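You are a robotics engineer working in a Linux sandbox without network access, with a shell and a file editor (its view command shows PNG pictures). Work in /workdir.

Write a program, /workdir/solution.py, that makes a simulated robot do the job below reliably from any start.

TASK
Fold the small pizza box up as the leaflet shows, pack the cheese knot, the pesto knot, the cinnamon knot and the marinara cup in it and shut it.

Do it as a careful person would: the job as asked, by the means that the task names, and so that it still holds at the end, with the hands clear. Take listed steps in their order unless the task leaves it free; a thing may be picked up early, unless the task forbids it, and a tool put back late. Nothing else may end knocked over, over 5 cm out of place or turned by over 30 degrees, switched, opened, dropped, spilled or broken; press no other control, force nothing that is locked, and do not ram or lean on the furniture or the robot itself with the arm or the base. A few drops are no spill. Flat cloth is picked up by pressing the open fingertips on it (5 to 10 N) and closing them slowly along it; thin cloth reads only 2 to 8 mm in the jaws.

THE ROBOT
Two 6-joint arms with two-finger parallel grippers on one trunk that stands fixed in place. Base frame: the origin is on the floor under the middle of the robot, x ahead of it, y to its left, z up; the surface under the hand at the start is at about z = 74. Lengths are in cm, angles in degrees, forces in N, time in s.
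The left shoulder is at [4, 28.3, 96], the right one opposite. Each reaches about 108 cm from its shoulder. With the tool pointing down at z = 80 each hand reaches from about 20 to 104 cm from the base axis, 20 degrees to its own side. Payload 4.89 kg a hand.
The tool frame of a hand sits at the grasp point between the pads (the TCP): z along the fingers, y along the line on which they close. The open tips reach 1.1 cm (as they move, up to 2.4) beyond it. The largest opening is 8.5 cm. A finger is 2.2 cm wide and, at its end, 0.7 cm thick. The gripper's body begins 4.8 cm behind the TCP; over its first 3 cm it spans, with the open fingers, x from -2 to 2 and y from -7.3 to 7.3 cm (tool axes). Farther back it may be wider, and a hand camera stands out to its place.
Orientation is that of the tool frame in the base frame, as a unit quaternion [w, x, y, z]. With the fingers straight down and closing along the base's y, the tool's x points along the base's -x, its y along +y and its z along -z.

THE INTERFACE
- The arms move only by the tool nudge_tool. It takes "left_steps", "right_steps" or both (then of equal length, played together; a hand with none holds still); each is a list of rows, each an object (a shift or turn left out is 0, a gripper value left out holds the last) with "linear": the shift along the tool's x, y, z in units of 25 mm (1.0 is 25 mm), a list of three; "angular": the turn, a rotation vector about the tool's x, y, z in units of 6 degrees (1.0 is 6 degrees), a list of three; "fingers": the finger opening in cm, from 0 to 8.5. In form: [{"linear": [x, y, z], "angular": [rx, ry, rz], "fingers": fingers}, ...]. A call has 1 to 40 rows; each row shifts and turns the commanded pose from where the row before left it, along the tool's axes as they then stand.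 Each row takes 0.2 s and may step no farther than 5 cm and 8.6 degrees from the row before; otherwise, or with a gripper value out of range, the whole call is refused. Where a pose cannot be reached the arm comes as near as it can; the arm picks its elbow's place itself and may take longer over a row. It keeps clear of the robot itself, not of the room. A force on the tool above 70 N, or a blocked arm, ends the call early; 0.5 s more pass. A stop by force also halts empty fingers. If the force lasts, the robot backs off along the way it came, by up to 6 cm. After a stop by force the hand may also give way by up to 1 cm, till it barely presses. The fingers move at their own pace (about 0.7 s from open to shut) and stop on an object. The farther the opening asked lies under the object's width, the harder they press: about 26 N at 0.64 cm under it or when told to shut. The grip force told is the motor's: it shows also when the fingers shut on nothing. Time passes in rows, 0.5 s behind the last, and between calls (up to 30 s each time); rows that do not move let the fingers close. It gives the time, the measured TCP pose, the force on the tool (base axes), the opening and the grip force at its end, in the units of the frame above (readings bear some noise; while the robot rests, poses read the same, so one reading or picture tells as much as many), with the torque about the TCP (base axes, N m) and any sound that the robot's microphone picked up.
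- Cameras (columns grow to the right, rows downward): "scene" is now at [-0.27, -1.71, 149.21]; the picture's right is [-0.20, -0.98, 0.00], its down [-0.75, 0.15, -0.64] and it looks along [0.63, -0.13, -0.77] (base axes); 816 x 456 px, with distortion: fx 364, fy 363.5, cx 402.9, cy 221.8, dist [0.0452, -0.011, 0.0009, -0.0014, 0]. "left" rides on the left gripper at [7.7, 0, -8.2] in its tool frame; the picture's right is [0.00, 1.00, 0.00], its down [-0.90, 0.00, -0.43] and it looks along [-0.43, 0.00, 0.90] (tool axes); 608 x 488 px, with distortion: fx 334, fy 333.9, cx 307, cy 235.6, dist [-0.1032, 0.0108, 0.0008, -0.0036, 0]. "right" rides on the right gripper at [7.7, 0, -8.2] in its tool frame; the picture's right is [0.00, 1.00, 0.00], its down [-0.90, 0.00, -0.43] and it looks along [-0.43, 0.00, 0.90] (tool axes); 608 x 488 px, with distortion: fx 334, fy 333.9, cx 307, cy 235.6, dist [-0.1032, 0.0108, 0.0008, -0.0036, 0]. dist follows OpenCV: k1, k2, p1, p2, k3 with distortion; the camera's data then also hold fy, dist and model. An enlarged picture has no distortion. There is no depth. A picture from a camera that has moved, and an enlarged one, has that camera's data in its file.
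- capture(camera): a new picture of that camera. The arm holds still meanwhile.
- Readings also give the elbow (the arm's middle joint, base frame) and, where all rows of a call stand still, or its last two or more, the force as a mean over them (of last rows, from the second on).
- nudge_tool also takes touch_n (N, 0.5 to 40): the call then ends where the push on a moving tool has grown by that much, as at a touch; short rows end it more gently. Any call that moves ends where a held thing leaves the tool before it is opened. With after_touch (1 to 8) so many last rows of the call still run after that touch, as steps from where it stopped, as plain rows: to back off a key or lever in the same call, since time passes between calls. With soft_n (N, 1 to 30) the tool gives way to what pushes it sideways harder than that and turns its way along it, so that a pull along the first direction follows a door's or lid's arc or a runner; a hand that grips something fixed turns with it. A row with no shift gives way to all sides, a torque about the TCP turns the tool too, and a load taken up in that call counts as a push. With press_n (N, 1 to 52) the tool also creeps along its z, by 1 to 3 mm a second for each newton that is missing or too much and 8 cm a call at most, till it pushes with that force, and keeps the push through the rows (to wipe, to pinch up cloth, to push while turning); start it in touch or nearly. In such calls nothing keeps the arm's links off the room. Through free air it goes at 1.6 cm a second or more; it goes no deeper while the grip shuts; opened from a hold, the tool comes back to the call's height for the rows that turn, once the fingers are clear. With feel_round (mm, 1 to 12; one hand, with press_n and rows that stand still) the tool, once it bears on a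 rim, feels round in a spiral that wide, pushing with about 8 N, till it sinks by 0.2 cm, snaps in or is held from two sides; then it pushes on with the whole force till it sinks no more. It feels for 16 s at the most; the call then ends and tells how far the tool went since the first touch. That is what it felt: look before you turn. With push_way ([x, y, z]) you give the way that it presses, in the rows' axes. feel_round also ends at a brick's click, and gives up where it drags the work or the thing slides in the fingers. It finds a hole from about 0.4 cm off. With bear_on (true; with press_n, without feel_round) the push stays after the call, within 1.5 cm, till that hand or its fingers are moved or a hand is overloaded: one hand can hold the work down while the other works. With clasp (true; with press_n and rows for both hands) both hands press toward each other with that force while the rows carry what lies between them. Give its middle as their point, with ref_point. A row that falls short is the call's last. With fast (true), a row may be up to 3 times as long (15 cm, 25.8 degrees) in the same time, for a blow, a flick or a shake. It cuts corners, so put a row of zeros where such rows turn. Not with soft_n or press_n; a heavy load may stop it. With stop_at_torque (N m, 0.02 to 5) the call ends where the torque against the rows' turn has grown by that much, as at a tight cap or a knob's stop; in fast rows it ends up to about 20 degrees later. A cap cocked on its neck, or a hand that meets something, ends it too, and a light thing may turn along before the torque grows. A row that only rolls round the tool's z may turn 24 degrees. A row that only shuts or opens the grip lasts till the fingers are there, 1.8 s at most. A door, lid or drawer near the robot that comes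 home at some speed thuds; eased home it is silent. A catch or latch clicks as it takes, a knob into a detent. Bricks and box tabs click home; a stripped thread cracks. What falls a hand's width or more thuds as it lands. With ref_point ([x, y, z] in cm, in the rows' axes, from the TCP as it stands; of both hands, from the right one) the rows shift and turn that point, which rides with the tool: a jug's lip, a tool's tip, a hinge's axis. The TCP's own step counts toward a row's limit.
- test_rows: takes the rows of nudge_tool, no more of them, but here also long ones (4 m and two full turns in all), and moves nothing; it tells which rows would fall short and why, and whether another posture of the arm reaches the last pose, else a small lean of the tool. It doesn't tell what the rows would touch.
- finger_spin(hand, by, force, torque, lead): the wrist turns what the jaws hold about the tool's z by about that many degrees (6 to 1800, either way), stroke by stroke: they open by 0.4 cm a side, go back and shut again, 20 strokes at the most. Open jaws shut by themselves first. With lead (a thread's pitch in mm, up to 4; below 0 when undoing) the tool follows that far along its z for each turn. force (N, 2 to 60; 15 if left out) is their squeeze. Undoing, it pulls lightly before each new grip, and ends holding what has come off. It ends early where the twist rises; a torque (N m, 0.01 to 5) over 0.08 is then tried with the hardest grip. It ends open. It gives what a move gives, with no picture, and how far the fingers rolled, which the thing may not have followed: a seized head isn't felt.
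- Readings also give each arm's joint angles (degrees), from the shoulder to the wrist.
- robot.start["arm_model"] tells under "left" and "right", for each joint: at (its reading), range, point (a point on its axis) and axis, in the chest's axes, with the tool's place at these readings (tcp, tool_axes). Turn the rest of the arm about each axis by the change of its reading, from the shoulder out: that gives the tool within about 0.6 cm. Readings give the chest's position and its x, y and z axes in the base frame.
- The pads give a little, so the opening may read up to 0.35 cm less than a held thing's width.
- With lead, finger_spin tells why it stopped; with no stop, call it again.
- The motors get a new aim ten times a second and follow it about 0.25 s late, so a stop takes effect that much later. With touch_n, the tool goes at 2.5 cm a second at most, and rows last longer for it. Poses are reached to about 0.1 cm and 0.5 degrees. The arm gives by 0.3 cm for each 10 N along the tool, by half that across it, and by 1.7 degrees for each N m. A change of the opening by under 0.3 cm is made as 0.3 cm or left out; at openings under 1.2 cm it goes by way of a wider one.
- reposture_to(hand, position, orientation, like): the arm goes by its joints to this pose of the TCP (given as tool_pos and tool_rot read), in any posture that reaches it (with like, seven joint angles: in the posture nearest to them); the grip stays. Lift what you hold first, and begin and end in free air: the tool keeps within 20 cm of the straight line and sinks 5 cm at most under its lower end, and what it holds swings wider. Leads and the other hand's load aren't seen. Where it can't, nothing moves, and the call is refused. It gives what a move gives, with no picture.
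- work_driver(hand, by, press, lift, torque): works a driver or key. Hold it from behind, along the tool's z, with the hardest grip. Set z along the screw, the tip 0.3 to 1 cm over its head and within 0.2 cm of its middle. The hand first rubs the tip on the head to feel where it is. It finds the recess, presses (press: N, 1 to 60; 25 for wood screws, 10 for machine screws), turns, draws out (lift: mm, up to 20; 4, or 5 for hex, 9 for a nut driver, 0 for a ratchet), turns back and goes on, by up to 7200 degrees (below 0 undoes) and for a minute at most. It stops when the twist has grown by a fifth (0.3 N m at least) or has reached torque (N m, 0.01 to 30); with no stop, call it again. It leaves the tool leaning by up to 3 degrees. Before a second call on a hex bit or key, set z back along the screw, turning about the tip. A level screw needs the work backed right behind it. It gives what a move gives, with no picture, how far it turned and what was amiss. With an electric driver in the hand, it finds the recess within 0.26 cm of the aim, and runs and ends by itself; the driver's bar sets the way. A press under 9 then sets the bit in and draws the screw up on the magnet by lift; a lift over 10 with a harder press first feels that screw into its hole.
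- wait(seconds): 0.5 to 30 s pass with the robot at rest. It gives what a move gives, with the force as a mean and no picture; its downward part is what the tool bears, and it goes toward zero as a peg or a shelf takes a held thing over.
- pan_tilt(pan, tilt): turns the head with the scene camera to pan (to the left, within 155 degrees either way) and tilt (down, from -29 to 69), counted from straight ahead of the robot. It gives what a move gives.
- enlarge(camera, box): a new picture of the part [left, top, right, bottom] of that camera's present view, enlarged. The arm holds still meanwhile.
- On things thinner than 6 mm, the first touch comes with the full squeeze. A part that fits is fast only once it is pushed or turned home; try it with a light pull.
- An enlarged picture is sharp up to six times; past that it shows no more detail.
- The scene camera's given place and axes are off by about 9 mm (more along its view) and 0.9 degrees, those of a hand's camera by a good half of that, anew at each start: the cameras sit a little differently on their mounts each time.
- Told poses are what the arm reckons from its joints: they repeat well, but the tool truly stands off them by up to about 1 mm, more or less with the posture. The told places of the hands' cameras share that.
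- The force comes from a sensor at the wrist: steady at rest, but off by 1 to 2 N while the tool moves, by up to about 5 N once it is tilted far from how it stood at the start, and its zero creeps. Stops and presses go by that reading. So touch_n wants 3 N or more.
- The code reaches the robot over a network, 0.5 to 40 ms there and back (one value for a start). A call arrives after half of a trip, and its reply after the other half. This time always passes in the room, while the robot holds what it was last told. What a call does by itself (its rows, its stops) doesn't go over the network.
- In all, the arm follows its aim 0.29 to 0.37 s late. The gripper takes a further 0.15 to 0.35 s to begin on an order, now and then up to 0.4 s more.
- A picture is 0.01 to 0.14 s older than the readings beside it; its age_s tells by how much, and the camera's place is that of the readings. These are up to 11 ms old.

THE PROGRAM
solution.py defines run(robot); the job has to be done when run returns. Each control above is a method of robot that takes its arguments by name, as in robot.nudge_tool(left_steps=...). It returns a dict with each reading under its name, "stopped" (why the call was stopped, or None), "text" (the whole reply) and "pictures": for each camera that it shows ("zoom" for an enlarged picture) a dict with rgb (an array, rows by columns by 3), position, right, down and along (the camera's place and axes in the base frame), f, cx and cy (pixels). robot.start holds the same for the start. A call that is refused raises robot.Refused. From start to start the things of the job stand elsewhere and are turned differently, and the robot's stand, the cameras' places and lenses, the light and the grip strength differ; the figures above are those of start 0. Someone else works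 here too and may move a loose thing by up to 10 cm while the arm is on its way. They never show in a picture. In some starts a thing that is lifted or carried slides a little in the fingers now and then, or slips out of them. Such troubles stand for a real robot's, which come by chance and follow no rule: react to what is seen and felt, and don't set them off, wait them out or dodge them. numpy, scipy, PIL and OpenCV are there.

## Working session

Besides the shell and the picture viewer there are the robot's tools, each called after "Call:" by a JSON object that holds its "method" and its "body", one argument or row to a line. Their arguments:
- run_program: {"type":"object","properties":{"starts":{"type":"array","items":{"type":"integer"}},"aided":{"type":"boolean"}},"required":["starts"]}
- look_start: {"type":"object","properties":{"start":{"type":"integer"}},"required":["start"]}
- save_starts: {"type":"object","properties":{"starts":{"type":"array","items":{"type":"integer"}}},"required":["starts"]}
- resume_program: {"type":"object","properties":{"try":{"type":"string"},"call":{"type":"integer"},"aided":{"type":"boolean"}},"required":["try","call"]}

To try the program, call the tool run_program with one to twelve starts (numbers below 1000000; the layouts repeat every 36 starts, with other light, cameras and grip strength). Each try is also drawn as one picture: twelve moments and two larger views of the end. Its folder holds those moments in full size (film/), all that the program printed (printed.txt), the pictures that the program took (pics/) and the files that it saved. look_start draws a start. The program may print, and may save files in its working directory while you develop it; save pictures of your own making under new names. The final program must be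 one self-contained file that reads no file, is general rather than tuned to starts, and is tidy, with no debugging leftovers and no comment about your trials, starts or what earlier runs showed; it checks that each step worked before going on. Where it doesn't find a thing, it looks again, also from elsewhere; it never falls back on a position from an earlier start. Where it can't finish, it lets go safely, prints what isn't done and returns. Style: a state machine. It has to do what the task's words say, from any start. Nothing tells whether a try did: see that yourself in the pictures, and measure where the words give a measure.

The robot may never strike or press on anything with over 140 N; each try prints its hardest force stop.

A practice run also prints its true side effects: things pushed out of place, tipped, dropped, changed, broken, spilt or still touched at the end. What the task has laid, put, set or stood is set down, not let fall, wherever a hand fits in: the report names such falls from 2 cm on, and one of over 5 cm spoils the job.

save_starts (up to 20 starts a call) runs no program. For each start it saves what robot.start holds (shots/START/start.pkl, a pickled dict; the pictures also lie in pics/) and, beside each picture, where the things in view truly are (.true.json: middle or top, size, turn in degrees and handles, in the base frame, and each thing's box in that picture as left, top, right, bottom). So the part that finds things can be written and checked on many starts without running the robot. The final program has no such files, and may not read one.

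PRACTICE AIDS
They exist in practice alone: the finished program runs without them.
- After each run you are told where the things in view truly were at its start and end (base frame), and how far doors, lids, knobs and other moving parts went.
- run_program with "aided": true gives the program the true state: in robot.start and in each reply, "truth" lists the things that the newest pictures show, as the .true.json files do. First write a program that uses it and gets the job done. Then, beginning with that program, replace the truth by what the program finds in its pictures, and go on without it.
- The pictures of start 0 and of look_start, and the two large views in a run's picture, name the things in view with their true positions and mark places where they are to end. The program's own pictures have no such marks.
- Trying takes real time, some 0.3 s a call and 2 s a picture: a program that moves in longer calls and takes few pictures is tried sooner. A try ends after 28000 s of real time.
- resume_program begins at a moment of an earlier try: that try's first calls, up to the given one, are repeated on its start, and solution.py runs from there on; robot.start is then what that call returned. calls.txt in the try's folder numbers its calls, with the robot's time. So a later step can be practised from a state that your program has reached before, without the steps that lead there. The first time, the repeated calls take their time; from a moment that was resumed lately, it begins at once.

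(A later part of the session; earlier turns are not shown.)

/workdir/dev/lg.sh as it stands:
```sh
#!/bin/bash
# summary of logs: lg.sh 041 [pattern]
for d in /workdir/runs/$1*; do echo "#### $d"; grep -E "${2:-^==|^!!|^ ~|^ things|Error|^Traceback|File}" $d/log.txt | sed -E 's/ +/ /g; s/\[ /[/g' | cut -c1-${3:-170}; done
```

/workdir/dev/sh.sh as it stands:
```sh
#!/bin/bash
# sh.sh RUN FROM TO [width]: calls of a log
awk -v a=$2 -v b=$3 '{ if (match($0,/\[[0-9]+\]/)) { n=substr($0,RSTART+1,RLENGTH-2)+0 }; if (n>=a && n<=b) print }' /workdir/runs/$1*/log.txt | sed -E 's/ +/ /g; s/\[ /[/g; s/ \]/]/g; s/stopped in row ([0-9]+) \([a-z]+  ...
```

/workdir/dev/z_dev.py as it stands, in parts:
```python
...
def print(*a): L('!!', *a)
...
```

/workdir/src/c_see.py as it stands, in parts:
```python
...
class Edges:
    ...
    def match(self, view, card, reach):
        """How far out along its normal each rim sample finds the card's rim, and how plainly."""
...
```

View /workdir/runs/044_start0/film.png

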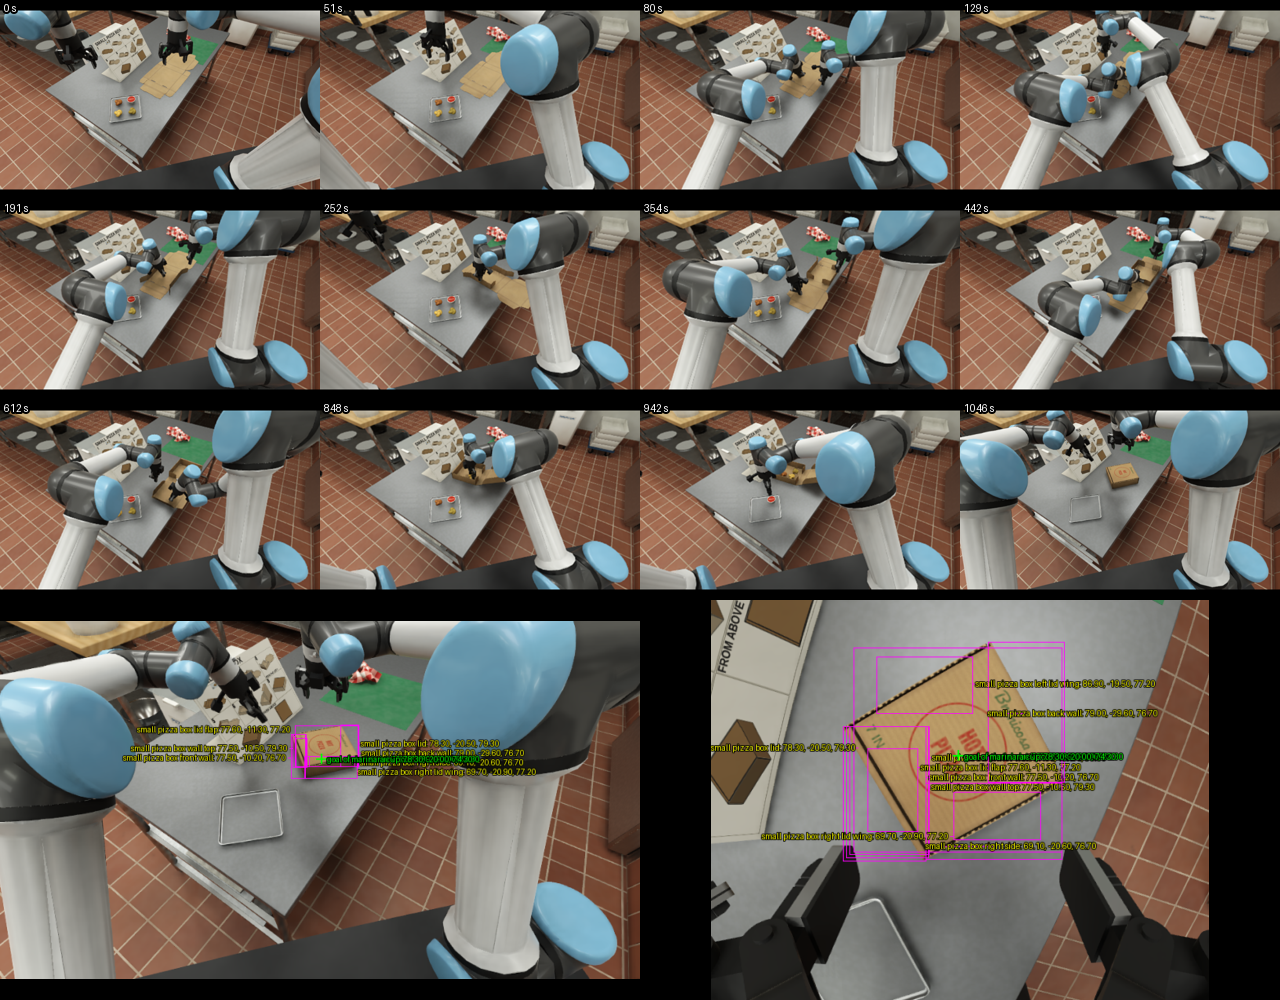

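```bash
cd /workdir && for s in 4 2 29 30; do dev/lg.sh 044_start$s/ '^==|^!!|FAILED|NOT OK|survey|Error' 120 | uniq -c | cut -c5-; done
```

```text
  1 #### /workdir/runs/044_start4/calls.txt
  1 #### /workdir/runs/044_start4/film
  1 #### /workdir/runs/044_start4/film.png
  1 #### /workdir/runs/044_start4/log.txt
  1 #### /workdir/runs/044_start4/looks.pkl
  1 #### /workdir/runs/044_start4/pics
  1 #### /workdir/runs/044_start4/printed.txt
  1 #### /workdir/runs/044_start4/solution.py
  1 #### /workdir/runs/044_start4/state105.pkl
  1 #### /workdir/runs/044_start4/state114.pkl
  1 #### /workdir/runs/044_start4/state124.pkl
  1 #### /workdir/runs/044_start4/state133.pkl
  1 #### /workdir/runs/044_start4/state142.pkl
  1 #### /workdir/runs/044_start4/state151.pkl
  1 #### /workdir/runs/044_start4/state161.pkl
  1 #### /workdir/runs/044_start4/state170.pkl
  1 #### /workdir/runs/044_start4/state179.pkl
  1 #### /workdir/runs/044_start4/state188.pkl
  1 #### /workdir/runs/044_start4/state198.pkl
  1 #### /workdir/runs/044_start4/state207.pkl
  1 #### /workdir/runs/044_start4/state217.pkl
  1 #### /workdir/runs/044_start4/state227.pkl
  1 #### /workdir/runs/044_start4/state236.pkl
  1 #### /workdir/runs/044_start4/state24.pkl
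  1 #### /workdir/runs/044_start4/state51.pkl
  1 #### /workdir/runs/044_start4/state61.pkl
  1 #### /workdir/runs/044_start4/state86.pkl
  1 #### /workdir/runs/044_start2/calls.txt
  1 #### /workdir/runs/044_start2/film
  1 #### /workdir/runs/044_start2/film.png
  1 #### /workdir/runs/044_start2/log.txt
  1 #### /workdir/runs/044_start2/looks.pkl
  1 #### /workdir/runs/044_start2/pics
  1 #### /workdir/runs/044_start2/printed.txt
  1 #### /workdir/runs/044_start2/solution.py
  1 #### /workdir/runs/044_start2/state108.pkl
  1 #### /workdir/runs/044_start2/state127.pkl
  1 #### /workdir/runs/044_start2/state138.pkl
  1 #### /workdir/runs/044_start2/state156.pkl
  1 #### /workdir/runs/044_start2/state174.pkl
  1 #### /workdir/runs/044_start2/state19.pkl
  1 #### /workdir/runs/044_start2/state225.pkl
  1 #### /workdir/runs/044_start2/state250.pkl
  1 #### /workdir/runs/044_start2/state276.pkl
  1 #### /workdir/runs/044_start2/state30.pkl
  1 #### /workdir/runs/044_start2/state55.pkl
  1 #### /workdir/runs/044_start2/state64.pkl
  1 #### /workdir/runs/044_start2/state89.pkl
  1 #### /workdir/runs/044_start29/calls.txt
  1 #### /workdir/runs/044_start29/film
  1 #### /workdir/runs/044_start29/film.png
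  1 #### /workdir/runs/044_start29/log.txt
  1 #### /workdir/runs/044_start29/looks.pkl
  1 #### /workdir/runs/044_start29/pics
  1 #### /workdir/runs/044_start29/printed.txt
  1 #### /workdir/runs/044_start29/solution.py
  1 #### /workdir/runs/044_start29/state101.pkl
  1 #### /workdir/runs/044_start29/state120.pkl
  1 #### /workdir/runs/044_start29/state138.pkl
  1 #### /workdir/runs/044_start29/state157.pkl
  1 #### /workdir/runs/044_start29/state166.pkl
  1 #### /workdir/runs/044_start29/state217.pkl
  1 #### /workdir/runs/044_start29/state24.pkl
  1 #### /workdir/runs/044_start29/state260.pkl
  1 #### /workdir/runs/044_start29/state304.pkl
  1 #### /workdir/runs/044_start29/state348.pkl
  1 #### /workdir/runs/044_start29/state392.pkl
  1 #### /workdir/runs/044_start29/state49.pkl
  1 #### /workdir/runs/044_start29/state59.pkl
  1 #### /workdir/runs/044_start29/state83.pkl
  1 #### /workdir/runs/044_start30/calls.txt
  1 #### /workdir/runs/044_start30/film
  1 #### /workdir/runs/044_start30/film.png
  1 #### /workdir/runs/044_start30/log.txt
  1 #### /workdir/runs/044_start30/looks.pkl
  1 #### /workdir/runs/044_start30/pics
  1 #### /workdir/runs/044_start30/printed.txt
  1 #### /workdir/runs/044_start30/solution.py
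  1 #### /workdir/runs/044_start30/state111.pkl
  1 #### /workdir/runs/044_start30/state121.pkl
  1 #### /workdir/runs/044_start30/state130.pkl
  1 #### /workdir/runs/044_start30/state148.pkl
  1 #### /workdir/runs/044_start30/state166.pkl
  1 #### /workdir/runs/044_start30/state184.pkl
  1 #### /workdir/runs/044_start30/state193.pkl
  1 #### /workdir/runs/044_start30/state21.pkl
  1 #### /workdir/runs/044_start30/state244.pkl
  1 #### /workdir/runs/044_start30/state272.pkl
  1 #### /workdir/runs/044_start30/state281.pkl
  1 #### /workdir/runs/044_start30/state307.pkl
  1 #### /workdir/runs/044_start30/state32.pkl
  1 #### /workdir/runs/044_start30/state333.pkl
  1 #### /workdir/runs/044_start30/state343.pkl
  1 #### /workdir/runs/044_start30/state362.pkl
  1 #### /workdir/runs/044_start30/state379.pkl
  1 #### /workdir/runs/044_start30/state400.pkl
  1 #### /workdir/runs/044_start30/state420.pkl
  1 #### /workdir/runs/044_start30/state438.pkl
  1 #### /workdir/runs/044_start30/state452.pkl
  1 #### /workdir/runs/044_start30/state474.pkl
  1 #### /workdir/runs/044_start30/state58.pkl
  1 #### /workdir/runs/044_start30/state67.pkl
  1 #### /workdir/runs/044_start30/state92.pklgrep: /workdir/runs/044_start4/calls.txt/log.txt: Not a directory
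grep: /workdir/runs/044_start4/film/log.txt: No such file or directory
grep: /workdir/runs/044_start4/film.png/log.txt: Not a directory
grep: /workdir/runs/044_start4/log.txt/log.txt: Not a directory
grep: /workdir/runs/044_start4/looks.pkl/log.txt: Not a directory
grep: /workdir/runs/044_start4/pics/log.txt: No such file or directory
grep: /workdir/runs/044_start4/printed.txt/log.txt: Not a directory
grep: /workdir/runs/044_start4/solution.py/log.txt: Not a directory
grep: /workdir/runs/044_start4/state105.pkl/log.txt: Not a directory
grep: /workdir/runs/044_start4/state114.pkl/log.txt: Not a directory
grep: /workdir/runs/044_start4/state124.pkl/log.txt: Not a directory
grep: /workdir/runs/044_start4/state133.pkl/log.txt: Not a directory
grep: /workdir/runs/044_start4/state142.pkl/log.txt: Not a directory
grep: /workdir/runs/044_start4/state151.pkl/log.txt: Not a directory
grep: /workdir/runs/044_start4/state161.pkl/log.txt: Not a directory
grep: /workdir/runs/044_start4/state170.pkl/log.txt: Not a directory
grep: /workdir/runs/044_start4/state179.pkl/log.txt: Not a directory
grep: /workdir/runs/044_start4/state188.pkl/log.txt: Not a directory
grep: /workdir/runs/044_start4/state198.pkl/log.txt: Not a directory
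grep: /workdir/runs/044_start4/state207.pkl/log.txt: Not a directory
grep: /workdir/runs/044_start4/state217.pkl/log.txt: Not a directory
grep: /workdir/runs/044_start4/state227.pkl/log.txt: Not a directory
grep: /workdir/runs/044_start4/state236.pkl/log.txt: Not a directory
grep: /workdir/runs/044_start4/state24.pkl/log.txt: Not a directory
grep: /workdir/runs/044_start4/state51.pkl/log.txt: Not a directory
grep: /workdir/runs/044_start4/state61.pkl/log.txt: Not a directory
grep: /workdir/runs/044_start4/state86.pkl/log.txt: Not a directory
grep: /workdir/runs/044_start2/calls.txt/log.txt: Not a directory
grep: /workdir/runs/044_start2/film/log.txt: No such file or directory
grep: /workdir/runs/044_start2/film.png/log.txt: Not a directory
grep: /workdir/runs/044_start2/log.txt/log.txt: Not a directory
grep: /workdir/runs/044_start2/looks.pkl/log.txt: Not a directory
grep: /workdir/runs/044_start2/pics/log.txt: No such file or directory
grep: /workdir/runs/044_start2/printed.txt/log.txt: Not a directory
grep: /workdir/runs/044_start2/solution.py/log.txt: Not a directory
grep: /workdir/runs/044_start2/state108.pkl/log.txt: Not a directory
grep: /workdir/runs/044_start2/state127.pkl/log.txt: Not a directory
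grep: /workdir/runs/044_start2/state138.pkl/log.txt: Not a directory
grep: /workdir/runs/044_start2/state156.pkl/log.txt: Not a directory
grep: /workdir/runs/044_start2/state174.pkl/log.txt: Not a directory
grep: /workdir/runs/044_start2/state19.pkl/log.txt: Not a directory
grep: /workdir/runs/044_start2/state225.pkl/log.txt: Not a directory
grep: /workdir/runs/044_start2/state250.pkl/log.txt: Not a directory
grep: /workdir/runs/044_start2/state276.pkl/log.txt: Not a directory
grep: /workdir/runs/044_start2/state30.pkl/log.txt: Not a directory
grep: /workdir/runs/044_start2/state55.pkl/log.txt: Not a directory
grep: /workdir/runs/044_start2/state64.pkl/log.txt: Not a directory
grep: /workdir/runs/044_start2/state89.pkl/log.txt: Not a directory
grep: /workdir/runs/044_start29/calls.txt/log.txt: Not a directory
grep: /workdir/runs/044_start29/film/log.txt: No such file or directory
grep: /workdir/runs/044_start29/film.png/log.txt: Not a directory
grep: /workdir/runs/044_start29/log.txt/log.txt: Not a directory
grep: /workdir/runs/044_start29/looks.pkl/log.txt: Not a directory
grep: /workdir/runs/044_start29/pics/log.txt: No such file or directory
grep: /workdir/runs/044_start29/printed.txt/log.txt: Not a directory
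grep: /workdir/runs/044_start29/solution.py/log.txt: Not a directory
grep: /workdir/runs/044_start29/state101.pkl/log.txt: Not a directory
grep: /workdir/runs/044_start29/state120.pkl/log.txt: Not a directory
grep: /workdir/runs/044_start29/state138.pkl/log.txt: Not a directory
grep: /workdir/runs/044_start29/state157.pkl/log.txt: Not a directory
grep: /workdir/runs/044_start29/state166.pkl/log.txt: Not a directory
grep: /workdir/runs/044_start29/state217.pkl/log.txt: Not a directory
grep: /workdir/runs/044_start29/state24.pkl/log.txt: Not a directory
grep: /workdir/runs/044_start29/state260.pkl/log.txt: Not a directory
grep: /workdir/runs/044_start29/state304.pkl/log.txt: Not a directory
grep: /workdir/runs/044_start29/state348.pkl/log.txt: Not a directory
grep: /workdir/runs/044_start29/state392.pkl/log.txt: Not a directory
grep: /workdir/runs/044_start29/state49.pkl/log.txt: Not a directory
grep: /workdir/runs/044_start29/state59.pkl/log.txt: Not a directory
grep: /workdir/runs/044_start29/state83.pkl/log.txt: Not a directory
grep: /workdir/runs/044_start30/calls.txt/log.txt: Not a directory
grep: /workdir/runs/044_start30/film/log.txt: No such file or directory
grep: /workdir/runs/044_start30/film.png/log.txt: Not a directory
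grep: /workdir/runs/044_start30/log.txt/log.txt: Not a directory
grep: /workdir/runs/044_start30/looks.pkl/log.txt: Not a directory
grep: /workdir/runs/044_start30/pics/log.txt: No such file or directory
grep: /workdir/runs/044_start30/printed.txt/log.txt: Not a directory
grep: /workdir/runs/044_start30/solution.py/log.txt: Not a directory
grep: /workdir/runs/044_start30/state111.pkl/log.txt: Not a directory
grep: /workdir/runs/044_start30/state121.pkl/log.txt: Not a directory
grep: /workdir/runs/044_start30/state130.pkl/log.txt: Not a directory
grep: /workdir/runs/044_start30/state148.pkl/log.txt: Not a directory
grep: /workdir/runs/044_start30/state166.pkl/log.txt: Not a directory
grep: /workdir/runs/044_start30/state184.pkl/log.txt: Not a directory
grep: /workdir/runs/044_start30/state193.pkl/log.txt: Not a directory
grep: /workdir/runs/044_start30/state21.pkl/log.txt: Not a directory
grep: /workdir/runs/044_start30/state244.pkl/log.txt: Not a directory
grep: /workdir/runs/044_start30/state272.pkl/log.txt: Not a directory
grep: /workdir/runs/044_start30/state281.pkl/log.txt: Not a directory
grep: /workdir/runs/044_start30/state307.pkl/log.txt: Not a directory
grep: /workdir/runs/044_start30/state32.pkl/log.txt: Not a directory
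grep: /workdir/runs/044_start30/state333.pkl/log.txt: Not a directory
grep: /workdir/runs/044_start30/state343.pkl/log.txt: Not a directory
grep: /workdir/runs/044_start30/state362.pkl/log.txt: Not a directory
grep: /workdir/runs/044_start30/state379.pkl/log.txt: Not a directory
grep: /workdir/runs/044_start30/state400.pkl/log.txt: Not a directory
grep: /workdir/runs/044_start30/state420.pkl/log.txt: Not a directory
grep: /workdir/runs/044_start30/state438.pkl/log.txt: Not a directory
grep: /workdir/runs/044_start30/state452.pkl/log.txt: Not a directory
grep: /workdir/runs/044_start30/state474.pkl/log.txt: Not a directory
grep: /workdir/runs/044_start30/state58.pkl/log.txt: Not a directory
grep: /workdir/runs/044_start30/state67.pkl/log.txt: Not a directory
grep: /workdir/runs/044_start30/state92.pkl/log.txt: Not a directory
```

```bash
cd /workdir && cat > dev/lg.sh <<'E'
#!/bin/bash
# summary of logs: lg.sh 041 [pattern] [width]; exact folder name wins over a prefix
ds=/workdir/runs/$1; [ -d $ds ] || ds=$(ls -d /workdir/runs/$1*)
for d in $ds; do echo "#### $(basename $d)"; grep -E "${2:-^==|^!!|^ ~|^ things|Error|^Traceback|File}" $d/log.txt | sed -E 's/ +/ /g; s/\[ /[/g' | cut -c1-${3:-170}; done
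E
cat > dev/br.py <<'E'
#!/usr/bin/env python3
# brief: one line per run
import sys,glob,re,os
for d in sorted(sum([glob.glob('/workdir/runs/'+a) or glob.glob('/workdir/runs/'+a+'*') for a in sys.argv[1:]],[])):
    out=[]
    for l in open(d+'/log.txt'):
        m=re.match(r'== \[(\d+)\] t=\S+ (\w+) (.*?) ?box',l)
        if m: out.append(('/' if m[2]=='slide_box' else 'GIVEUP' if m[2]=='give_up' else ''.join(w[0] for w in m[3].split()) if ' ' in m[3] else m[3])+'@'+m[1])
        elif l.startswith('!!'): out.append('<'+l[3:].strip()[:70]+'>')
        elif 'FAILED' in l: out.append('<F '+l[10:17].strip()+'>')
        elif 'NOT OK' in l: out.append('X')
        elif 'Error' in l or l.startswith('== END'): out.append(l.strip()[:150])
    print(os.path.basename(d),*out)
E
chmod +x dev/br.py; sed -i 's#/workdir/runs/$1\*/log.txt#/workdir/runs/$1/log.txt#' dev/sh.sh; dev/br.py 044_start4 044_start2 044_start29 044_start30 | cut -c1-1500
```

```text
044_start2 /@19 rs@30 /@55 ls@64 rbe@89 lbe@108 /@127 lfe@138 rfe@156 front@174 flap@225 rw@250 /@276 <slide box: there is no free way for the arms> <F inspect> /@276 <slide box: there is no free way for the arms> <F inspect> /@276 <slide box: there is no free way for the arms> <F inspect> /@276 <slide box: there is no free way for the arms> <F inspect> /@276 <slide box: there is no free way for the arms> <F inspect> /@276 <slide box: there is no free way for the arms> <F inspect> /@276 <slide box: there is no free way for the arms> <F inspect> /@276 <slide box: there is no free way for the arms> <F inspect> /@276 <slide box: there is no free way for the arms> <F inspect> /@276 <slide box: there is no free way for the arms> <F inspect> /@276 <slide box: there is no free way for the arms> <F inspect> /@276 <slide box: there is no free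 way for the arms> <F inspect> /@276 <slide box: there is no free way for the arms> <F inspect> /@276 <slide box: there is no free way for the arms> <F inspect> /@276 <slide box: there is no free way for the arms> <Not done: left wing, lift, raise, cheese knot, pesto knot, cinnamon kn> == END t=643.6 calls 277 cpu 304 [ 47.5 -63.   25. ] WT=88 FLAP=69 RS=91 RW=93 RBE=90 LS=91 LBE=93
044_start29 ls@24 /@49 rs@59 rbe@83 lfe@101 lbe@120 rfe@138 /@157 front@166 <roll front: something is in the way of the fingers> front@217 <F locate> X front@260 X front@304 X front@348 <F locate> X GIVEUP@392 <Not done: front, right wing, left wing, flap, lift, raise, cheese knot> == END t=859.5 calls 393 cpu 15 [ 76.8 -18.7  42. ] FW=20 WT=58 IW=26 RS=90 RFE=89 RBE=91 LS=91 LFE=89 LBE=95
044_start30 /@21 ls@32 /@58 rs@67 rbe@92 /@111 /@121 rfe@130 lfe@148 lbe@166 /@184 front@193 rw@244 /@272 lw@281 flap@307 /@333 lift@343 raise@362 ck@379 pk@400 ck@420 mc@438 shut@452 == END t=1099.7 calls 475 cpu 22 [  40.8  -43.  -170. ] FW=89 WT=90 IW=89 LID=94 FLAP=86 RFE=90 LS=91 LW=90 LFE=90
044_start4 rs@24 /@51 ls@61 lfe@86 rbe@105 <fold ear: the fingers found nothing to press on> rbe@114 <fold ear: the fingers found nothing to press on> rbe@124 <fold ear: the fingers found nothing to press on> rbe@133 <fold ear: the fingers found nothing to press on> rbe@142 <fold ear: the fingers found nothing to press on> rbe@151 <fold ear: the fingers found nothing to press on> rbe@161 <fold ear: the fingers found nothing to press on> rbe@170 <fold ear: the fingers found nothing to press on> rbe@179 <fold ear: the fingers found nothing to press on> rbe@188 <fold ear: the fingers found nothing to press on> rbe@198 <fold ear: the fingers found nothing to press on> rbe@207 <fold ear: the fingers found nothing to press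 on> rbe@217 <fold ear: the fingers found nothing to press on> rbe@227 <fold ear: the fingers found nothing to press on> rbe@236 <fold ear: the fingers found nothing to press on> <Not done: right front ear, right back ear, left back ear, front, right> == END t=479.0 calls 244 cpu 14 [ 73.7 -33.   60. ] RS=89 RFE=-31 RBE=-31 LS=90 LBE=-34
```

```bash
cd /workdir && dev/sh.sh 044_start4 105 124 150 'RS|LS|RFE|RBE|LBE|LFE'; dev/sh.sh 044_start29 164 262 165 'RS|LS|RBE|LBE'
```

```text
 [105] r n5 tip [-4.18 0.04 25.59] F [-0.1 -0.69 0.] op 8.53 gf 0.1 | [73.7 -33.3 59.]
 ~ [106] inspect err [0.24 0.08 -0.05] LFE 105/91
 ~ judge left front ear ok
== [105] fold_ear right back ear box [73.75 -33.05 -301.05]
 [107] l n23 tip [-6.13 30.49 12.07] F [0.1 1.13 0.8] | [73.7 -33.3 59.]
 [108] r n7 tip [14.39 9.1 12.04] F [-0.5 -0.22 -0.3] | [73.7 -33.3 59.]
 ~ [110] locate err [0.32 -0.01 0.3] 
 [111] l n4 tip [-3.99 27.09 1.89] F [-0.7 1.87 1.7] | [73.7 -33.3 59.]
 [112] l n8 tip [-3.99 27.06 -0.49] F [-0.0 1.03 0.6] | [73.6 -33.3 59.] BW=-3 LID=-3
!! fold ear: the fingers found nothing to press on
 [113] l n7 tip [-6.25 30.96 11.97] F [-0.1 0.48 -0.4] | [73.7 -33.3 59.]
 [114] r n7 tip [-4.17 7.01 25.62] F [0.3 -0.6 0.1] op 8.47 gf 0.0 | [73.7 -33.3 59.]
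 ~ [115] inspect err [0.32 0.08 0.04] RBE -31/-31
== [114] fold_ear right back ear box [73.79 -32.98 -300.96]
 [116] l n2 tip [-6. 30.57 12.04] F [-0.3 1.77 0.1] | [73.7 -33.3 59.]
 [117] r n7 tip [14.32 9.04 11.89] F [-0.5 -0.31 0.8] | [73.7 -33.3 59.]
 ~ [119] locate err [0.32 -0.04 0.24] 
 [120] l n4 tip [-3.98 27.01 1.89] F [0.2 1.1 0.3] | [73.7 -33.3 59.]
 [121] l n8 tip [-3.99 26.97 -0.42] F [0.0 1.44 1.4] | [73.6 -33.3 59.] BW=-3 LID=-3
!! fold ear: the fingers found nothing to press on
 [122] r n3 tip [14.35 9.11 12.43] F [-0.1 -0.33 -0.4] | [73.6 -33.3 59.] BW=-3 LID=-3
 [123] l n7 tip [-6.29 30.97 12.05] F [0.1 1.27 0.1] | [73.7 -33.3 59.]
 [124] r n7 tip [-4.21 7.02 25.6] F [0.1 -0.26 -0.4] op 8.53 gf 0.0 | [73.7 -33.3 59.]
== [124] fold_ear right back ear box [73.73 -33.01 -300.9]
 [164] r n4 tip [9.08 0.03 3.04] F [-0.8 0.45 0.] op 3.0 gf 0.1 | [78.3 -20.8 41.] RFE=90 LFE=94
 [165] r n5 tip [9.11 0.02 12.05] F [-0.2 0.06 -0.8] op 3.0 gf 0.0 | [78.3 -20.8 41.] RFE=90 LFE=94
 [166] r n13 tip [-4.24 6.9 25.52] F [-0.8 0.09 -0.2] op 8.51 gf 0.0 | [78.3 -20.8 41.] RFE=90 LFE=94
 ~ [167] inspect err [-0.19 -0.19 0.39] 
== [166] roll_front front box [78.28 -21.07 41.39]
 [168] l n26 tip [0.04 17.82 11.98] F [0.0 0.92 0.7] | [78.3 -20.8 41.] LFE=94
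 [169] r n36 tip [-0.1 -22.08 12.17] F [-0.1 0.41 -0.3] | [78.3 -20.8 41.] LFE=94
 ~ [171] locate err [-0.23 -0.22 0.32] 
 [172] l n5 tip [0.05 8. 2.23] F [-0.1 0.63 0.5] | [78.3 -20.8 41.]
 [173] l n8 tip [0.02 7.98 1.09] F [-0.3 0.61 1.1] TOUCH7 | [78.3 -20.8 41.]
 [174] l n7 tip [-0. 8.01 1.07] F [-1.5 -4.49 33.9] | [78.3 -20.8 41.]
 ~ [175] locate err [-0.32 -0.26 0.49] 
 [176] r n5 tip [0.02 -22.08 0.66] F [-0.2 0.62 -0.1] | [78.3 -20.8 41.] RFE=90 LFE=94
 [177] r n3 tip [0.04 -22.1 0.63] F [-0.2 0.34 -0.1] | [78.2 -20.8 41.] RFE=90 LFE=94
 [178] r n2 tip [-0. -21.85 0.1] F [-0.3 -1.01 2.1] | [78.2 -20.8 41.] RFE=90 LFE=94
 [179] r n5 tip [-0.09 -21.11 0.08] F [0. -10.4 1.5] | [78.2 -20.7 41.] RFE=90 LFE=94
 [180] r n3 tip [-0.1 -21.08 0.08] F [0.2 -11.82 1.4] | [78.2 -20.7 41.] RFE=90 LFE=94
 [181] r n13 tip [-0.08 -20.59 3.27] F [-2.5 -7.8 0.9] | [78.2 -20.7 41.] FW=8 WT=10 IW=9 RFE=90 LFE=94
 [182] r n11 tip [-0.08 -18.75 4.73] F [-1.2 -6.88 4.8] | [78.2 -20.6 41.] WT=43 IW=15 RFE=90 LFE=94
 [183] r n7 tip [0.02 -22.03 0.15] F [-0.6 0.31 0.] | [78.2 -20.6 41.] WT=17 RFE=90 LFE=94
 [184] r n32 tip [-0.03 -5.84 6.07] F [0.1 -1.48 2.2] | [78.2 -20.6 41.] FW=91 WT=73 IW=11 RFE=92 LFE=94
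 [185] r n12 tip [-0.01 -5.56 5.79] F [-1.0 0.5 1.9] | [78.2 -20.6 41.] FW=88 WT=80 IW=9 RFE=90 LFE=94
 [186] l n4 tip [0.18 8.19 1.11] F [0. 0. 3.5] | [78.2 -20.6 41.] FW=88 WT=82 IW=9 RFE=90 LFE=94
 [187] l n7 tip [0.19 18.2 12.08] F [-0.0 0.56 0.7] | [78.2 -20.6 41.] FW=88 WT=82 IW=8 RFE=90 LFE=94
 [188] l n2 tip [0.17 18.2 12.09] F [0.0 1. 0.6] | [78.2 -20.6 41.] FW=88 WT=82 IW=8 RFE=90 LFE=94
 [189] r n5 tip [-0.02 -5.71 6.03] F [-1.6 0.96 1.8] | [78.1 -20.6 41.] FW=85 WT=83 IW=8 RFE=90 LFE=94
 [190] r n8 tip [0.01 -8.21 7.1] F [-0.1 1.34 1.1] op 5.24 gf 0.0 | [78.1 -20.5 41.] FW=85 WT=81 IW=7 RFE=90 LFE=94
 [191] r n5 tip [0.03 -8.48 5.2] F [-0.0 0.42 2.4] op 5.24 gf 0.1 | [78.1 -20.5 41.] FW=82 WT=89 IW=8 RFE=90 LFE=94
 [192] r n2 tip [-0. -8.45 4.57] F [-1.4 0.98 6.6] op 5.28 gf 1.5 | [78.1 -20.5 41.] FW=82 WT=93 IW=13 RFE=90 LFE=94
 [193] r n3 tip [0.04 -8.02 4.34] F [-0.2 0.48 7.5] op 4.29 gf 2.3 | [78.2 -20.6 41.] FW=83 WT=88 IW=24 RFE=90 LFE=94
 [194] r n3 tip [0. -8.08 3.17] F [-0.6 1.09 4.] op 3.76 gf 0.9 | [78.2 -20.6 41.] FW=88 WT=92 IW=38 RFE=90 LFE=92
 [195] r n3 tip [0.04 -8.41 2.74] F [0.8 1.11 3.9] op 3.0 gf 3.4 | [78.4 -20.8 41.] FW=88 WT=92 IW=49 RFE=90 LFE=91
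 [196] r n5 tip [0.04 -8.63 2.58] F [-0.1 -0.01 2.5] op 3.34 gf 3.6 | [78.5 -20.9 41.] FW=90 WT=97 IW=46 RFE=90 LFE=90
 [197] r n5 tip [-0. -8.77 2.26] F [-0.5 -0.46 3.9] op 3.91 gf 2.3 | [78.5 -21. 41.] FW=90 WT=97 IW=49 RFE=90 LFE=90
 [198] r n5 tip [-0. -8.95 2.12] F [-1.3 0.3 3.1] op 4.37 gf 1.9 | [78.5 -21. 41.] FW=90 WT=98 IW=52 RFE=90 LFE=90
 [199] r n4 tip [0.02 -9.08 1.92] F [-0.3 1.11 0.2] op 4.64 gf 0.5 | [76.7 -19. 41.] FW=54 WT=58 IW=26 RFE=89 LFE=90
 [200] r n5 tip [0.02 -9.48 2.26] F [-2.2 2.3 7.9] op 3.34 gf 3.6 | [76.7 -18.8 41.] FW=52 WT=67 IW=26 RFE=89 LFE=90
 [201] r n5 tip [0.11 -9.69 2.48] F [-0.0 5.1 13.4] op 3.04 gf 16.5 | [76.8 -19. 42.] FW=54 WT=69 IW=26 RFE=89 LFE=90
 [202] r n5 tip [0.12 -10. 2.5] F [-1.1 9.07 18.5] op 2.93 gf 29.1 | [77. -19.2 42.] FW=54 WT=70 IW=26 RFE=89 LFE=90
 [203] r n4 tip [0.12 -9.82 3.28] F [-0.2 1.19 -0.4] op 4.98 gf 0.2 | [77.2 -19.3 42.] FW=52 WT=55 IW=20 RFE=89 LFE=90
 [204] r n6 tip [-0.02 -9.05 6.52] F [-0.8 -0.19 -0.7] op 4.98 gf 0.0 | [77.2 -19.3 42.] FW=52 WT=55 IW=20 RFE=89 LFE=90
 [205] r n4 tip [0.03 -9.11 11.95] F [-0.1 0.56 -0.3] op 4.98 gf 0.0 | [77.2 -19.3 42.] FW=52 WT=55 IW=20 RFE=89 LFE=90
 [206] r n4 tip [-0. -9.14 11.95] F [-0.1 0.56 -0.6] | [77.2 -19.3 42.] FW=52 WT=55 IW=20 RFE=89 LFE=90
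 ~ [207] locate err [-0.52 -1.59 -0.24] 
 [208] r n2 tip [-0.05 -9.18 6.56] F [-0.4 0.26 1.1] | [77.2 -19.3 42.] FW=52 WT=72 IW=32 RFE=89 LFE=90
 [209] r n7 tip [-0.04 -9.19 5.45] F [-5.8 3.52 26.2] | [77.2 -19.3 42.] FW=48 WT=82 IW=37 RFE=88 LFE=88
 [210] r n1 tip [-0.01 -9.33 6.53] F [0.0 0.36 -0.1] | [77.2 -19.2 42.] FW=51 WT=72 IW=33 RFE=88 LFE=88
 [211] r n4 tip [-0.02 -9.32 6.56] F [-0.2 0.2 0.2] op 3.0 gf 0.1 | [76.9 -18.9 42.] FW=59 WT=71 IW=32 RFE=88 LFE=88
 [212] r n2 tip [-0.02 -9.28 5.57] F [-0.3 1.12 1.6] op 3.0 gf 0.1 TOUCH2 | [76.9 -18.9 42.] FW=56 WT=78 IW=38 RFE=88 LFE=88
 [213] r n1 tip [-0.02 -9.28 5.58] F [-0.1 0.77 1.7] op 3.0 gf 0.1 TOUCH1 | [76.9 -18.9 42.] FW=56 WT=78 IW=38 RFE=88 LFE=88
!! roll front: something is in the way of the fingers
 [214] r n4 tip [-0.03 -9.28 5.52] F [-0.5 0.25 0.9] op 5.02 gf 0.1 | [76.8 -18.8 42.] FW=62 WT=77 IW=35 RFE=88 LFE=88
 [215] r n5 tip [-0.04 -9.3 12.03] F [-0.4 0.83 -0.6] op 5.02 gf 0.1 | [76.7 -18.8 42.] FW=52 WT=57 IW=27 RFE=88 LFE=88
 [216] l n21 tip [29.88 66.36 35.66] F [1.2 0.1 1.2] | [76.7 -18.8 42.] FW=52 WT=57 IW=27 RFE=88 LFE=88
 [217] r n7 tip [4.23 7. 25.53] F [0.0 0.64 -0.8] op 8.47 gf 0.1 | [76.7 -18.8 42.] FW=52 WT=57 IW=27 RFE=88 LFE=88
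 ~ [218] inspect err [-0.19 0.05 -0.4] FW 55/52 WT 49/57 IW 33/27
== [217] roll_front front box [76.52 -18.89 41.6]
 [219] l n18 tip [0.05 17.83 11.97] F [-0.2 1.05 1.2] | [76.7 -18.8 42.] IW=27
 [220] r n13 tip [-0.03 -21.96 12.04] F [-0.2 0.62 -0.4] | [76.7 -18.8 42.] FW=52 WT=57 IW=27 LFE=88
 ~ [222] locate err [-0.14 -0.24 -0.4] 
 [223] l n5 tip [0.02 8. 2.22] F [-0.4 0.68 0.8] | [76.7 -18.8 42.] FW=52 WT=57 IW=27 LFE=88
 [224] l n8 tip [-0.01 7.98 1.08] F [-0.2 0.62 1.4] TOUCH6 | [76.8 -18.8 42.] FW=52 WT=57 IW=27 LFE=88
 [225] l n7 tip [0.01 8.03 1.06] F [-2.3 -4.6 35.2] | [76.7 -18.8 42.] FW=52 WT=57 IW=27 LFE=88
 ~ FAILED locate the box is not where it was
 ~ [226] locate err [0. 0. 0.] 
 [227] r n5 tip [-0.04 -13.35 6.57] F [-0.0 0.42 -0.3] | [76.7 -18.7 42.] FW=52 WT=57 IW=27 RFE=88 LFE=88
 [228] r n18 tip [-0.02 -5.8 5.62] F [-1.0 0.37 1.1] | [76.7 -18.7 42.] FW=71 WT=76 IW=33 RFE=89 LFE=89
 [229] r n12 tip [-0.02 -5.55 5.65] F [-0.2 0.34 -0.4] | [76.7 -18.7 42.] FW=52 WT=57 IW=27 RFE=89 LFE=89
 [230] l n4 tip [-0.06 8.19 1.09] F [0.0 1. 1.5] | [76.5 -18.5 42.] FW=51 WT=57 IW=27 RFE=89 LFE=89
 [231] l n7 tip [-0.03 18.05 12.08] F [-0.1 0.77 0.7] | [76.5 -18.5 42.] FW=51 WT=57 IW=27 RFE=89 LFE=89
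 [232] l n2 tip [-0.03 18.05 12.07] F [-0.0 0.56 0.8] | [76.5 -18.5 42.] FW=51 WT=57 IW=27 RFE=89 LFE=89
 [233] r n5 tip [0.03 -5.72 6.01] F [-0.8 1.02 -0.5] | [76.5 -18.5 42.] FW=51 WT=57 IW=27 RFE=89 LFE=89
 [234] r n8 tip [0.02 -8.23 7.15] F [-0.4 1.32 -0.3] op 5.28 gf 0.0 | [76.8 -18.8 42.] FW=45 WT=49 IW=23 RFE=89 LFE=89
 [235] r n5 tip [-0.02 -8.48 5.35] F [-0.6 0.6 2.4] op 5.28 gf 0.1 | [76.8 -18.8 42.] FW=14 WT=74 IW=35 RFE=89 LFE=89
 [236] r n2 tip [-0.02 -8.5 4.45] F [-0.2 0.48 3.] op 5.28 gf 0.4 | [76.8 -18.8 42.] FW=4 WT=82 IW=38 RFE=89 LFE=89
 [237] r n3 tip [-0.02 -7.97 4.06] F [0.1 0.79 2.2] op 4.22 gf 0.3 | [76.8 -18.8 42.] FW=7 WT=91 IW=41 RFE=89 LFE=89
 [238] r n3 tip [0. -7.94 3.12] F [-0.2 1.55 3.3] op 3.69 gf 0.0 | [76.8 -18.9 42.] WT=98 IW=47 RFE=89 LFE=89
 [239] r n3 tip [0.04 -8.37 2.77] F [-0.1 2.19 3.] op 2.89 gf 0.0 | [77.1 -19.1 42.] WT=103 IW=48 RFE=89 LFE=89
 [240] r n5 tip [-0.02 -8.56 2.58] F [-0.9 1.09 2.5] op 3.15 gf 0.0 | [77.2 -19.3 42.] FW=2 WT=102 IW=46 RFE=89 LFE=89
 [241] r n5 tip [-0.03 -8.72 2.34] F [-0.6 1.24 2.1] op 3.8 gf 0.8 | [77.3 -19.4 42.] FW=3 WT=100 IW=45 RFE=89 LFE=89
 [242] r n5 tip [-0.03 -8.88 2.09] F [-0.2 1.1 -0.3] op 4.29 gf 0.1 | [77.3 -19.4 42.] FW=14 WT=59 IW=26 RFE=89 LFE=89
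 [243] r n4 tip [-0. -9.06 2.07] F [-0.5 1.3 -0.6] op 4.6 gf 0.1 | [77.3 -19.4 42.] FW=14 WT=59 IW=26 RFE=89 LFE=89
 [244] r n5 tip [-0.02 -9.45 1.97] F [-0.5 1.6 -0.4] op 3.27 gf 0.1 | [77.3 -19.4 42.] FW=14 WT=59 IW=26 RFE=89 LFE=89
 [245] r n5 tip [-0.02 -9.82 1.89] F [-0.4 1.75 -0.4] op 2.7 gf 0.1 | [77.3 -19.4 42.] FW=14 WT=59 IW=26 RFE=89 LFE=89
 [246] r n5 tip [-0.01 -10.4 1.66] F [-0.4 1.75 -0.3] op 1.86 gf 0.1 | [77.3 -19.4 42.] FW=14 WT=59 IW=26 RFE=89 LFE=89
 [247] r n4 tip [-0.02 -10.4 1.66] F [-0.3 1.96 -0.4] op 5.02 gf 0.0 | [77.3 -19.4 42.] FW=14 WT=59 IW=26 RFE=89 LFE=89
 [248] r n6 tip [0.05 -9.11 6.57] F [-0.0 0.42 -0.3] op 5.02 gf 0.0 | [77.3 -19.4 42.] FW=14 WT=59 IW=26 RFE=89 LFE=89
 [249] r n4 tip [-0.04 -9.05 12.1] F [-0.0 0.35 -0.4] op 5.02 gf 0.1 | [77.3 -19.4 42.] FW=14 WT=59 IW=26 RFE=89 LFE=89
 [250] r n4 tip [-0.01 -9.05 12.09] F [-0.3 0.69 -0.2] | [77.3 -19.4 42.] FW=14 WT=59 IW=26 RFE=89 LFE=89
 ~ [251] locate err [-0.24 1.06 0.13] 
 [252] r n2 tip [-0. -9.21 6.43] F [-0.1 0.4 0.2] | [77.3 -19.4 42.] FW=14 WT=59 IW=26 RFE=89 LFE=89
 [253] r n7 tip [0.01 -9.2 4.08] F [-0.2 0.62 -0.1] | [77.3 -19.4 42.] FW=14 WT=59 IW=26 RFE=89 LFE=89
 [254] r n1 tip [0. -9.37 6.44] F [-0.0 0.56 -0.3] | [77.3 -19.4 42.] FW=14 WT=59 IW=26 RFE=89 LFE=89
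 [255] r n4 tip [0. -9.37 6.45] F [-0.3 0.55 -0.6] op 3.0 gf 0.0 | [77.3 -19.4 42.] FW=14 WT=59 IW=26 RFE=89 LFE=89
 [256] r n2 tip [0.01 -9.37 2.88] F [-0.1 0.84 0.2] op 3.0 gf 0.0 | [77.3 -19.4 42.] FW=14 WT=59 IW=26 RFE=89 LFE=89
 [257] r n5 tip [0.02 -9.37 2.88] F [0.2 0.72 0.2] | [77.3 -19.4 42.] FW=14 WT=59 IW=26 RFE=89 LFE=89
 [258] r n4 tip [0.02 -9.37 2.88] F [-0.2 0.48 0.] op 3.0 gf 0.0 | [77.3 -19.4 42.] FW=14 WT=59 IW=26 RFE=89 LFE=89
 [259] r n6 tip [0.01 -9.37 12.41] F [-0.3 0.48 -0.7] op 3.0 gf 0.1 | [77.3 -19.4 42.] FW=14 WT=59 IW=26 RFE=89 LFE=89
 [260] r n6 tip [3.73 2.11 25.62] F [0.3 1.0 -0.7] op 8.51 gf 0.0 | [77.3 -19.4 42.] RFE=89
 ~ [261] inspect err [-0.23 -0.06 -0.37] FW 14/14 WT 60/59 IW 27/26
 ~ judge front NOT OK
== [260] roll_front front box [77.17 -19.6 41.63]
 [262] l n2 tip [0.05 17.88 11.99] F [-0.3 1.11 1.] | [77.3 -19.4 42.] RFE=89
```

```bash
cd /workdir && grep -n -A42 "def front" dev/lib.py | head -90; for s in 0 13; do n=$(grep -oP '== \[\K\d+(?=\].*roll_front)' runs/044_start$s/log.txt | head -1); dev/sh.sh 044_start$s $((n+17)) $((n+48)) 150 'RS|LS|RBE|LBE|RFE|LFE' | grep -v '\] l n[0-9]* tip \[-*0\.[0-9]* 1[0-9]'; done
```

```text
 [176] r n7 tip [0.01 -22.06 0.18] F [-0.2 -1.48 0.9] | [78. -36.7 47.] WT=17 IW=2
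 [177] r n32 tip [-0.03 -5.8 5.95] F [-0.5 -2.6 3.2] | [78. -36.7 47.] FW=91 WT=71 IW=14
 [178] r n12 tip [-0.04 -5.45 5.67] F [0.1 -1.21 2.9] | [78. -36.7 47.] FW=88 WT=79 IW=12
 [179] l n4 tip [0.15 8. 1.04] F [-1.6 -1.79 6.6] | [78. -36.7 47.] FW=87 WT=80 IW=12
 [182] r n5 tip [-0.04 -5.64 5.89] F [-0.9 -1.88 3.3] | [78. -36.7 47.] FW=84 WT=82 IW=11
 [183] r n8 tip [-0.01 -8.2 7.] F [0.5 -1.01 3.3] op 5.24 gf 0.0 | [77.9 -36.6 47.] FW=84 WT=80 IW=10
 [184] r n5 tip [0.01 -8.37 5.09] F [0.5 -0.72 3.4] op 5.28 gf 0.7 | [77.9 -36.6 47.] FW=82 WT=87 IW=11
 [185] r n2 tip [0.02 -8.42 4.46] F [-0.5 -0.2 7.3] op 5.32 gf 1.4 | [77.9 -36.6 47.] FW=81 WT=91 IW=16
 [186] r n3 tip [0.03 -8.03 4.24] F [1.0 -1.8 9.7] op 4.2 gf 3.7 | [78. -36.7 47.] FW=83 WT=87 IW=26
 [187] r n3 tip [0.03 -8. 3.04] F [-0.2 -0.27 3.6] op 3.76 gf 0.7 stopped in row 3 (right hand): the held thing left the tool; the commanded pose is n
 [188] r n1 tip [-0. -8.1 3.06] F [-0.0 0.21 4.4] op 3.76 gf 0.8 | [78.1 -36.8 47.] FW=88 WT=92 IW=37
 [189] r n3 tip [0.02 -8.41 2.74] F [-0.1 0.64 5.6] op 3.0 gf 2.9 | [78.2 -36.9 47.] FW=88 WT=92 IW=50
 [190] r n5 tip [-0.03 -8.61 2.52] F [-0.2 -1.05 3.7] op 3.36 gf 3.6 | [78.3 -37. 47.] FW=90 WT=96 IW=47
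 [191] r n5 tip [-0.03 -8.81 2.28] F [0.4 -1.22 3.9] op 3.84 gf 1.6 | [78.3 -37. 47.] FW=90 WT=97 IW=50
 [192] r n5 tip [-0.03 -9.01 2.12] F [-0.2 -2.4 5.7] op 4.4 gf 1.6 | [78.4 -37.1 47.] FW=90 WT=97 IW=52
 [193] r n4 tip [-0. -9.15 2.05] F [0.6 -0.73 4.5] op 4.68 gf 1.3 | [78.4 -37. 46.] FW=90 WT=97 IW=56
 [194] r n5 tip [0.04 -9.56 2.32] F [-0.8 -1.74 8.9] op 3.76 gf 13.4 | [78.4 -37.1 47.] FW=90 WT=90 IW=70
 [195] r n5 tip [0.06 -9.93 2.47] F [-1.7 1.25 14.8] op 3.08 gf 14.7 | [78.5 -37.1 47.] FW=90 WT=74 IW=95
 [196] r n5 tip [0.07 -10.38 2.48] F [0.1 0.9 18.4] op 2.36 gf 15.4 | [78.5 -37.2 47.] FW=90 WT=71 IW=109
 [197] r n4 tip [0.08 -10.33 2.49] F [0.2 -0.72 1.3] op 5.04 gf 0.0 | [78.5 -37.1 47.] FW=90 WT=77 IW=102
 [198] r n6 tip [-0.04 -9.12 6.46] F [-0.5 -1.05 0.2] op 5.04 gf 0.1 | [78.5 -37.1 47.] FW=90 WT=77 IW=102
 [199] r n4 tip [-0.04 -9.15 12.45] F [-0.1 -0.7 0.3] op 5.04 gf 0.1 | [78.5 -37.1 47.] FW=90 WT=77 IW=102
 [200] r n4 tip [-0.04 -9.13 12.45] F [-0.2 -1.05 0.] | [78.5 -37.1 47.] FW=90 WT=77 IW=102
 ~ [201] locate err [-0.28 -0.38 -0.23] 
 [202] r n2 tip [-0.01 -9.07 6.54] F [-0.2 -1.19 1.1] | [78.5 -37.1 47.] FW=90 WT=77 IW=102
 [203] r n7 tip [-0. -9.17 5.39] F [-4.38 2.61 24.4] heard: click, click | [78.5 -37.1 47.] FW=89 WT=87 IW=92 BW=-2
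 [204] r n1 tip [-0.01 -9.14 6.52] F [-0.8 -0.4 0.4] | [78.5 -37.1 47.] FW=89 WT=87 IW=92
 [205] r n4 tip [-0.01 -9.14 6.53] F [-0.4 -0.83 0.4] op 3.0 gf 0.1 | [78.5 -37.1 47.] FW=89 WT=87 IW=92
 [206] r n2 tip [-0.02 -9.14 3.04] F [-0.4 -0.83 1.1] op 3.0 gf 0.1 | [78.5 -37.1 47.] FW=89 WT=87 IW=92
 [207] r n5 tip [-0.02 -9.14 3.04] F [-0.8 -1.46 0.9] op 0.96 gf 26.1 | [78.6 -37.2 47.] FW=90 WT=88 IW=93
 [191] l n7 tip [-0.03 -22.09 0.14] F [-0.0 -0.72 0.2] | [66.7 -3.8 -158.] WT=18 IW=2
 [192] l n32 tip [0.03 -5.78 6.] F [-0.0 -1.39 2.8] | [66.8 -3.8 -158.] FW=90 WT=70 IW=14
 [193] l n12 tip [0.01 -5.48 5.75] F [0.0 -0.35 2.4] | [66.8 -3.8 -158.] FW=88 WT=78 IW=11
 [194] r n4 tip [-0.07 7.97 1.48] F [-0.2 -1.19 -2.] | [66.8 -3.8 -158.] FW=88 WT=79 IW=11
 [195] r n7 tip [-0.09 17.94 12.47] F [-0.5 -0.63 -2.] | [66.8 -3.8 -158.] FW=88 WT=79 IW=11
 [196] r n2 tip [-0.09 17.92 12.44] F [-0.3 -0.71 -1.9] | [66.8 -3.8 -158.] FW=88 WT=79 IW=11
 [197] l n5 tip [-0.03 -5.61 5.96] F [-1.1 0.2 2.9] | [66.8 -3.8 -158.] FW=85 WT=80 IW=11
 [198] l n8 tip [-0.01 -8.12 7.06] F [-0.8 0.46 2.4] op 5.26 gf 0.0 | [66.8 -3.9 -158.] FW=85 WT=78 IW=10
 [199] l n5 tip [0.03 -8.43 5.2] F [0.8 0.1 2.5] op 5.29 gf 0.9 | [66.8 -3.9 -158.] FW=82 WT=86 IW=10
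 [200] l n2 tip [0. -8.36 4.42] F [1.0 0.67 5.1] op 5.33 gf 1.3 | [66.8 -3.9 -158.] FW=83 WT=93 IW=13
 [201] l n3 tip [-0.05 -7.86 4.22] F [1.7 -0.58 7.4] op 4.28 gf 1.7 | [66.8 -3.8 -158.] FW=84 WT=90 IW=21
 [202] l n3 tip [-0.04 -7.91 3.05] F [0.7 -0.2 3.9] op 3.71 gf 1.3 | [66.8 -3.8 -158.] FW=87 WT=91 IW=39
 [203] l n3 tip [-0.05 -8.21 2.75] F [1.2 1. 5.2] op 3.1 gf 3.2 | [66.7 -3.6 -158.] FW=88 WT=97 IW=41
 [204] l n5 tip [-0.06 -8.5 2.59] F [0.2 -0.74 4.2] op 3.13 gf 3.3 | [66.8 -3.7 -158.] FW=89 WT=98 IW=49
 [205] l n5 tip [-0.06 -8.66 2.29] F [-0.4 0.41 4.] op 3.85 gf 1.4 | [66.7 -3.6 -158.] FW=89 WT=98 IW=50
 [206] l n5 tip [-0.07 -8.85 2.08] F [0.5 -0.0 5.3] op 4.43 gf 1.6 | [66.7 -3.5 -158.] FW=89 WT=97 IW=53
 [207] l n4 tip [-0.05 -9.01 2.05] F [1.1 -0.04 5.1] op 4.57 gf 4.5 | [66.7 -3.5 -158.] FW=89 WT=97 IW=57
 [208] l n5 tip [-0.05 -9.27 2.21] F [-0.3 1.63 9.8] op 3.89 gf 13.5 | [66.7 -3.5 -158.] FW=90 WT=92 IW=67
 [209] l n5 tip [-0.05 -9.64 2.35] F [1.5 2.9 14.1] op 3.24 gf 13.1 | [66.6 -3.4 -158.] FW=90 WT=76 IW=92
 [210] l n5 tip [-0.11 -10.04 2.38] F [2.9 4.2 18.9] op 2.52 gf 11.8 | [66.6 -3.4 -158.] FW=90 WT=69 IW=109
 [211] l n4 tip [-0.13 -10.05 2.42] F [-0.3 1. 0.5] op 5.08 gf 0.0 | [66.7 -3.4 -158.] FW=90 WT=78 IW=101
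 [212] l n6 tip [-0.01 -9.06 6.34] F [-0.1 0.07 -0.7] op 5.04 gf 0.0 | [66.7 -3.4 -158.] FW=90 WT=78 IW=101
 [213] l n4 tip [0. -9.06 12.42] F [-0.2 -0.7 -0.5] op 5.08 gf 0.1 | [66.7 -3.4 -158.] FW=90 WT=78 IW=101
 [214] l n4 tip [0.01 -9.06 12.42] F [-0.3 -0.71 -0.9] | [66.7 -3.4 -158.] FW=90 WT=78 IW=101
 ~ [215] locate err [0.38 -0.21 -0.42] 
 [216] l n2 tip [-0.03 -9.19 6.47] F [-0.6 -0.5 0.4] | [66.7 -3.4 -158.] FW=90 WT=78 IW=101
 [217] l n7 tip [-0.04 -9. 5.34] F [4.3 -2.99 26.3] heard: click, click | [66.7 -3.4 -158.] FW=90 WT=90 IW=89
 [218] l n1 tip [-0.01 -9.27 6.46] F [-0.5 -0.32 -0.1] | [66.6 -3.4 -158.] FW=89 WT=90 IW=89
 [219] l n4 tip [-0.01 -9.27 6.47] F [-0.5 -0.32 -0.1] op 2.99 gf 0.1 | [66.6 -3.4 -158.] FW=89 WT=90 IW=89
 [220] l n2 tip [-0.02 -9.25 3.] F [0.5 -0.54 0.7] op 2.99 gf 0.0 | [66.6 -3.4 -158.] FW=89 WT=90 IW=89
 [221] l n5 tip [-0.02 -9.26 2.98] F [0.1 -0.93 0.8] op 0.97 gf 22.6 | [66.6 -3.3 -158.] FW=90 WT=90 IW=90
 [222] l n4 tip [-0.02 -9.26 2.98] F [0.0 -0.67 0.8] op 2.95 gf 0.1 | [66.6 -3.3 -158.] FW=89 WT=89 IW=90
```

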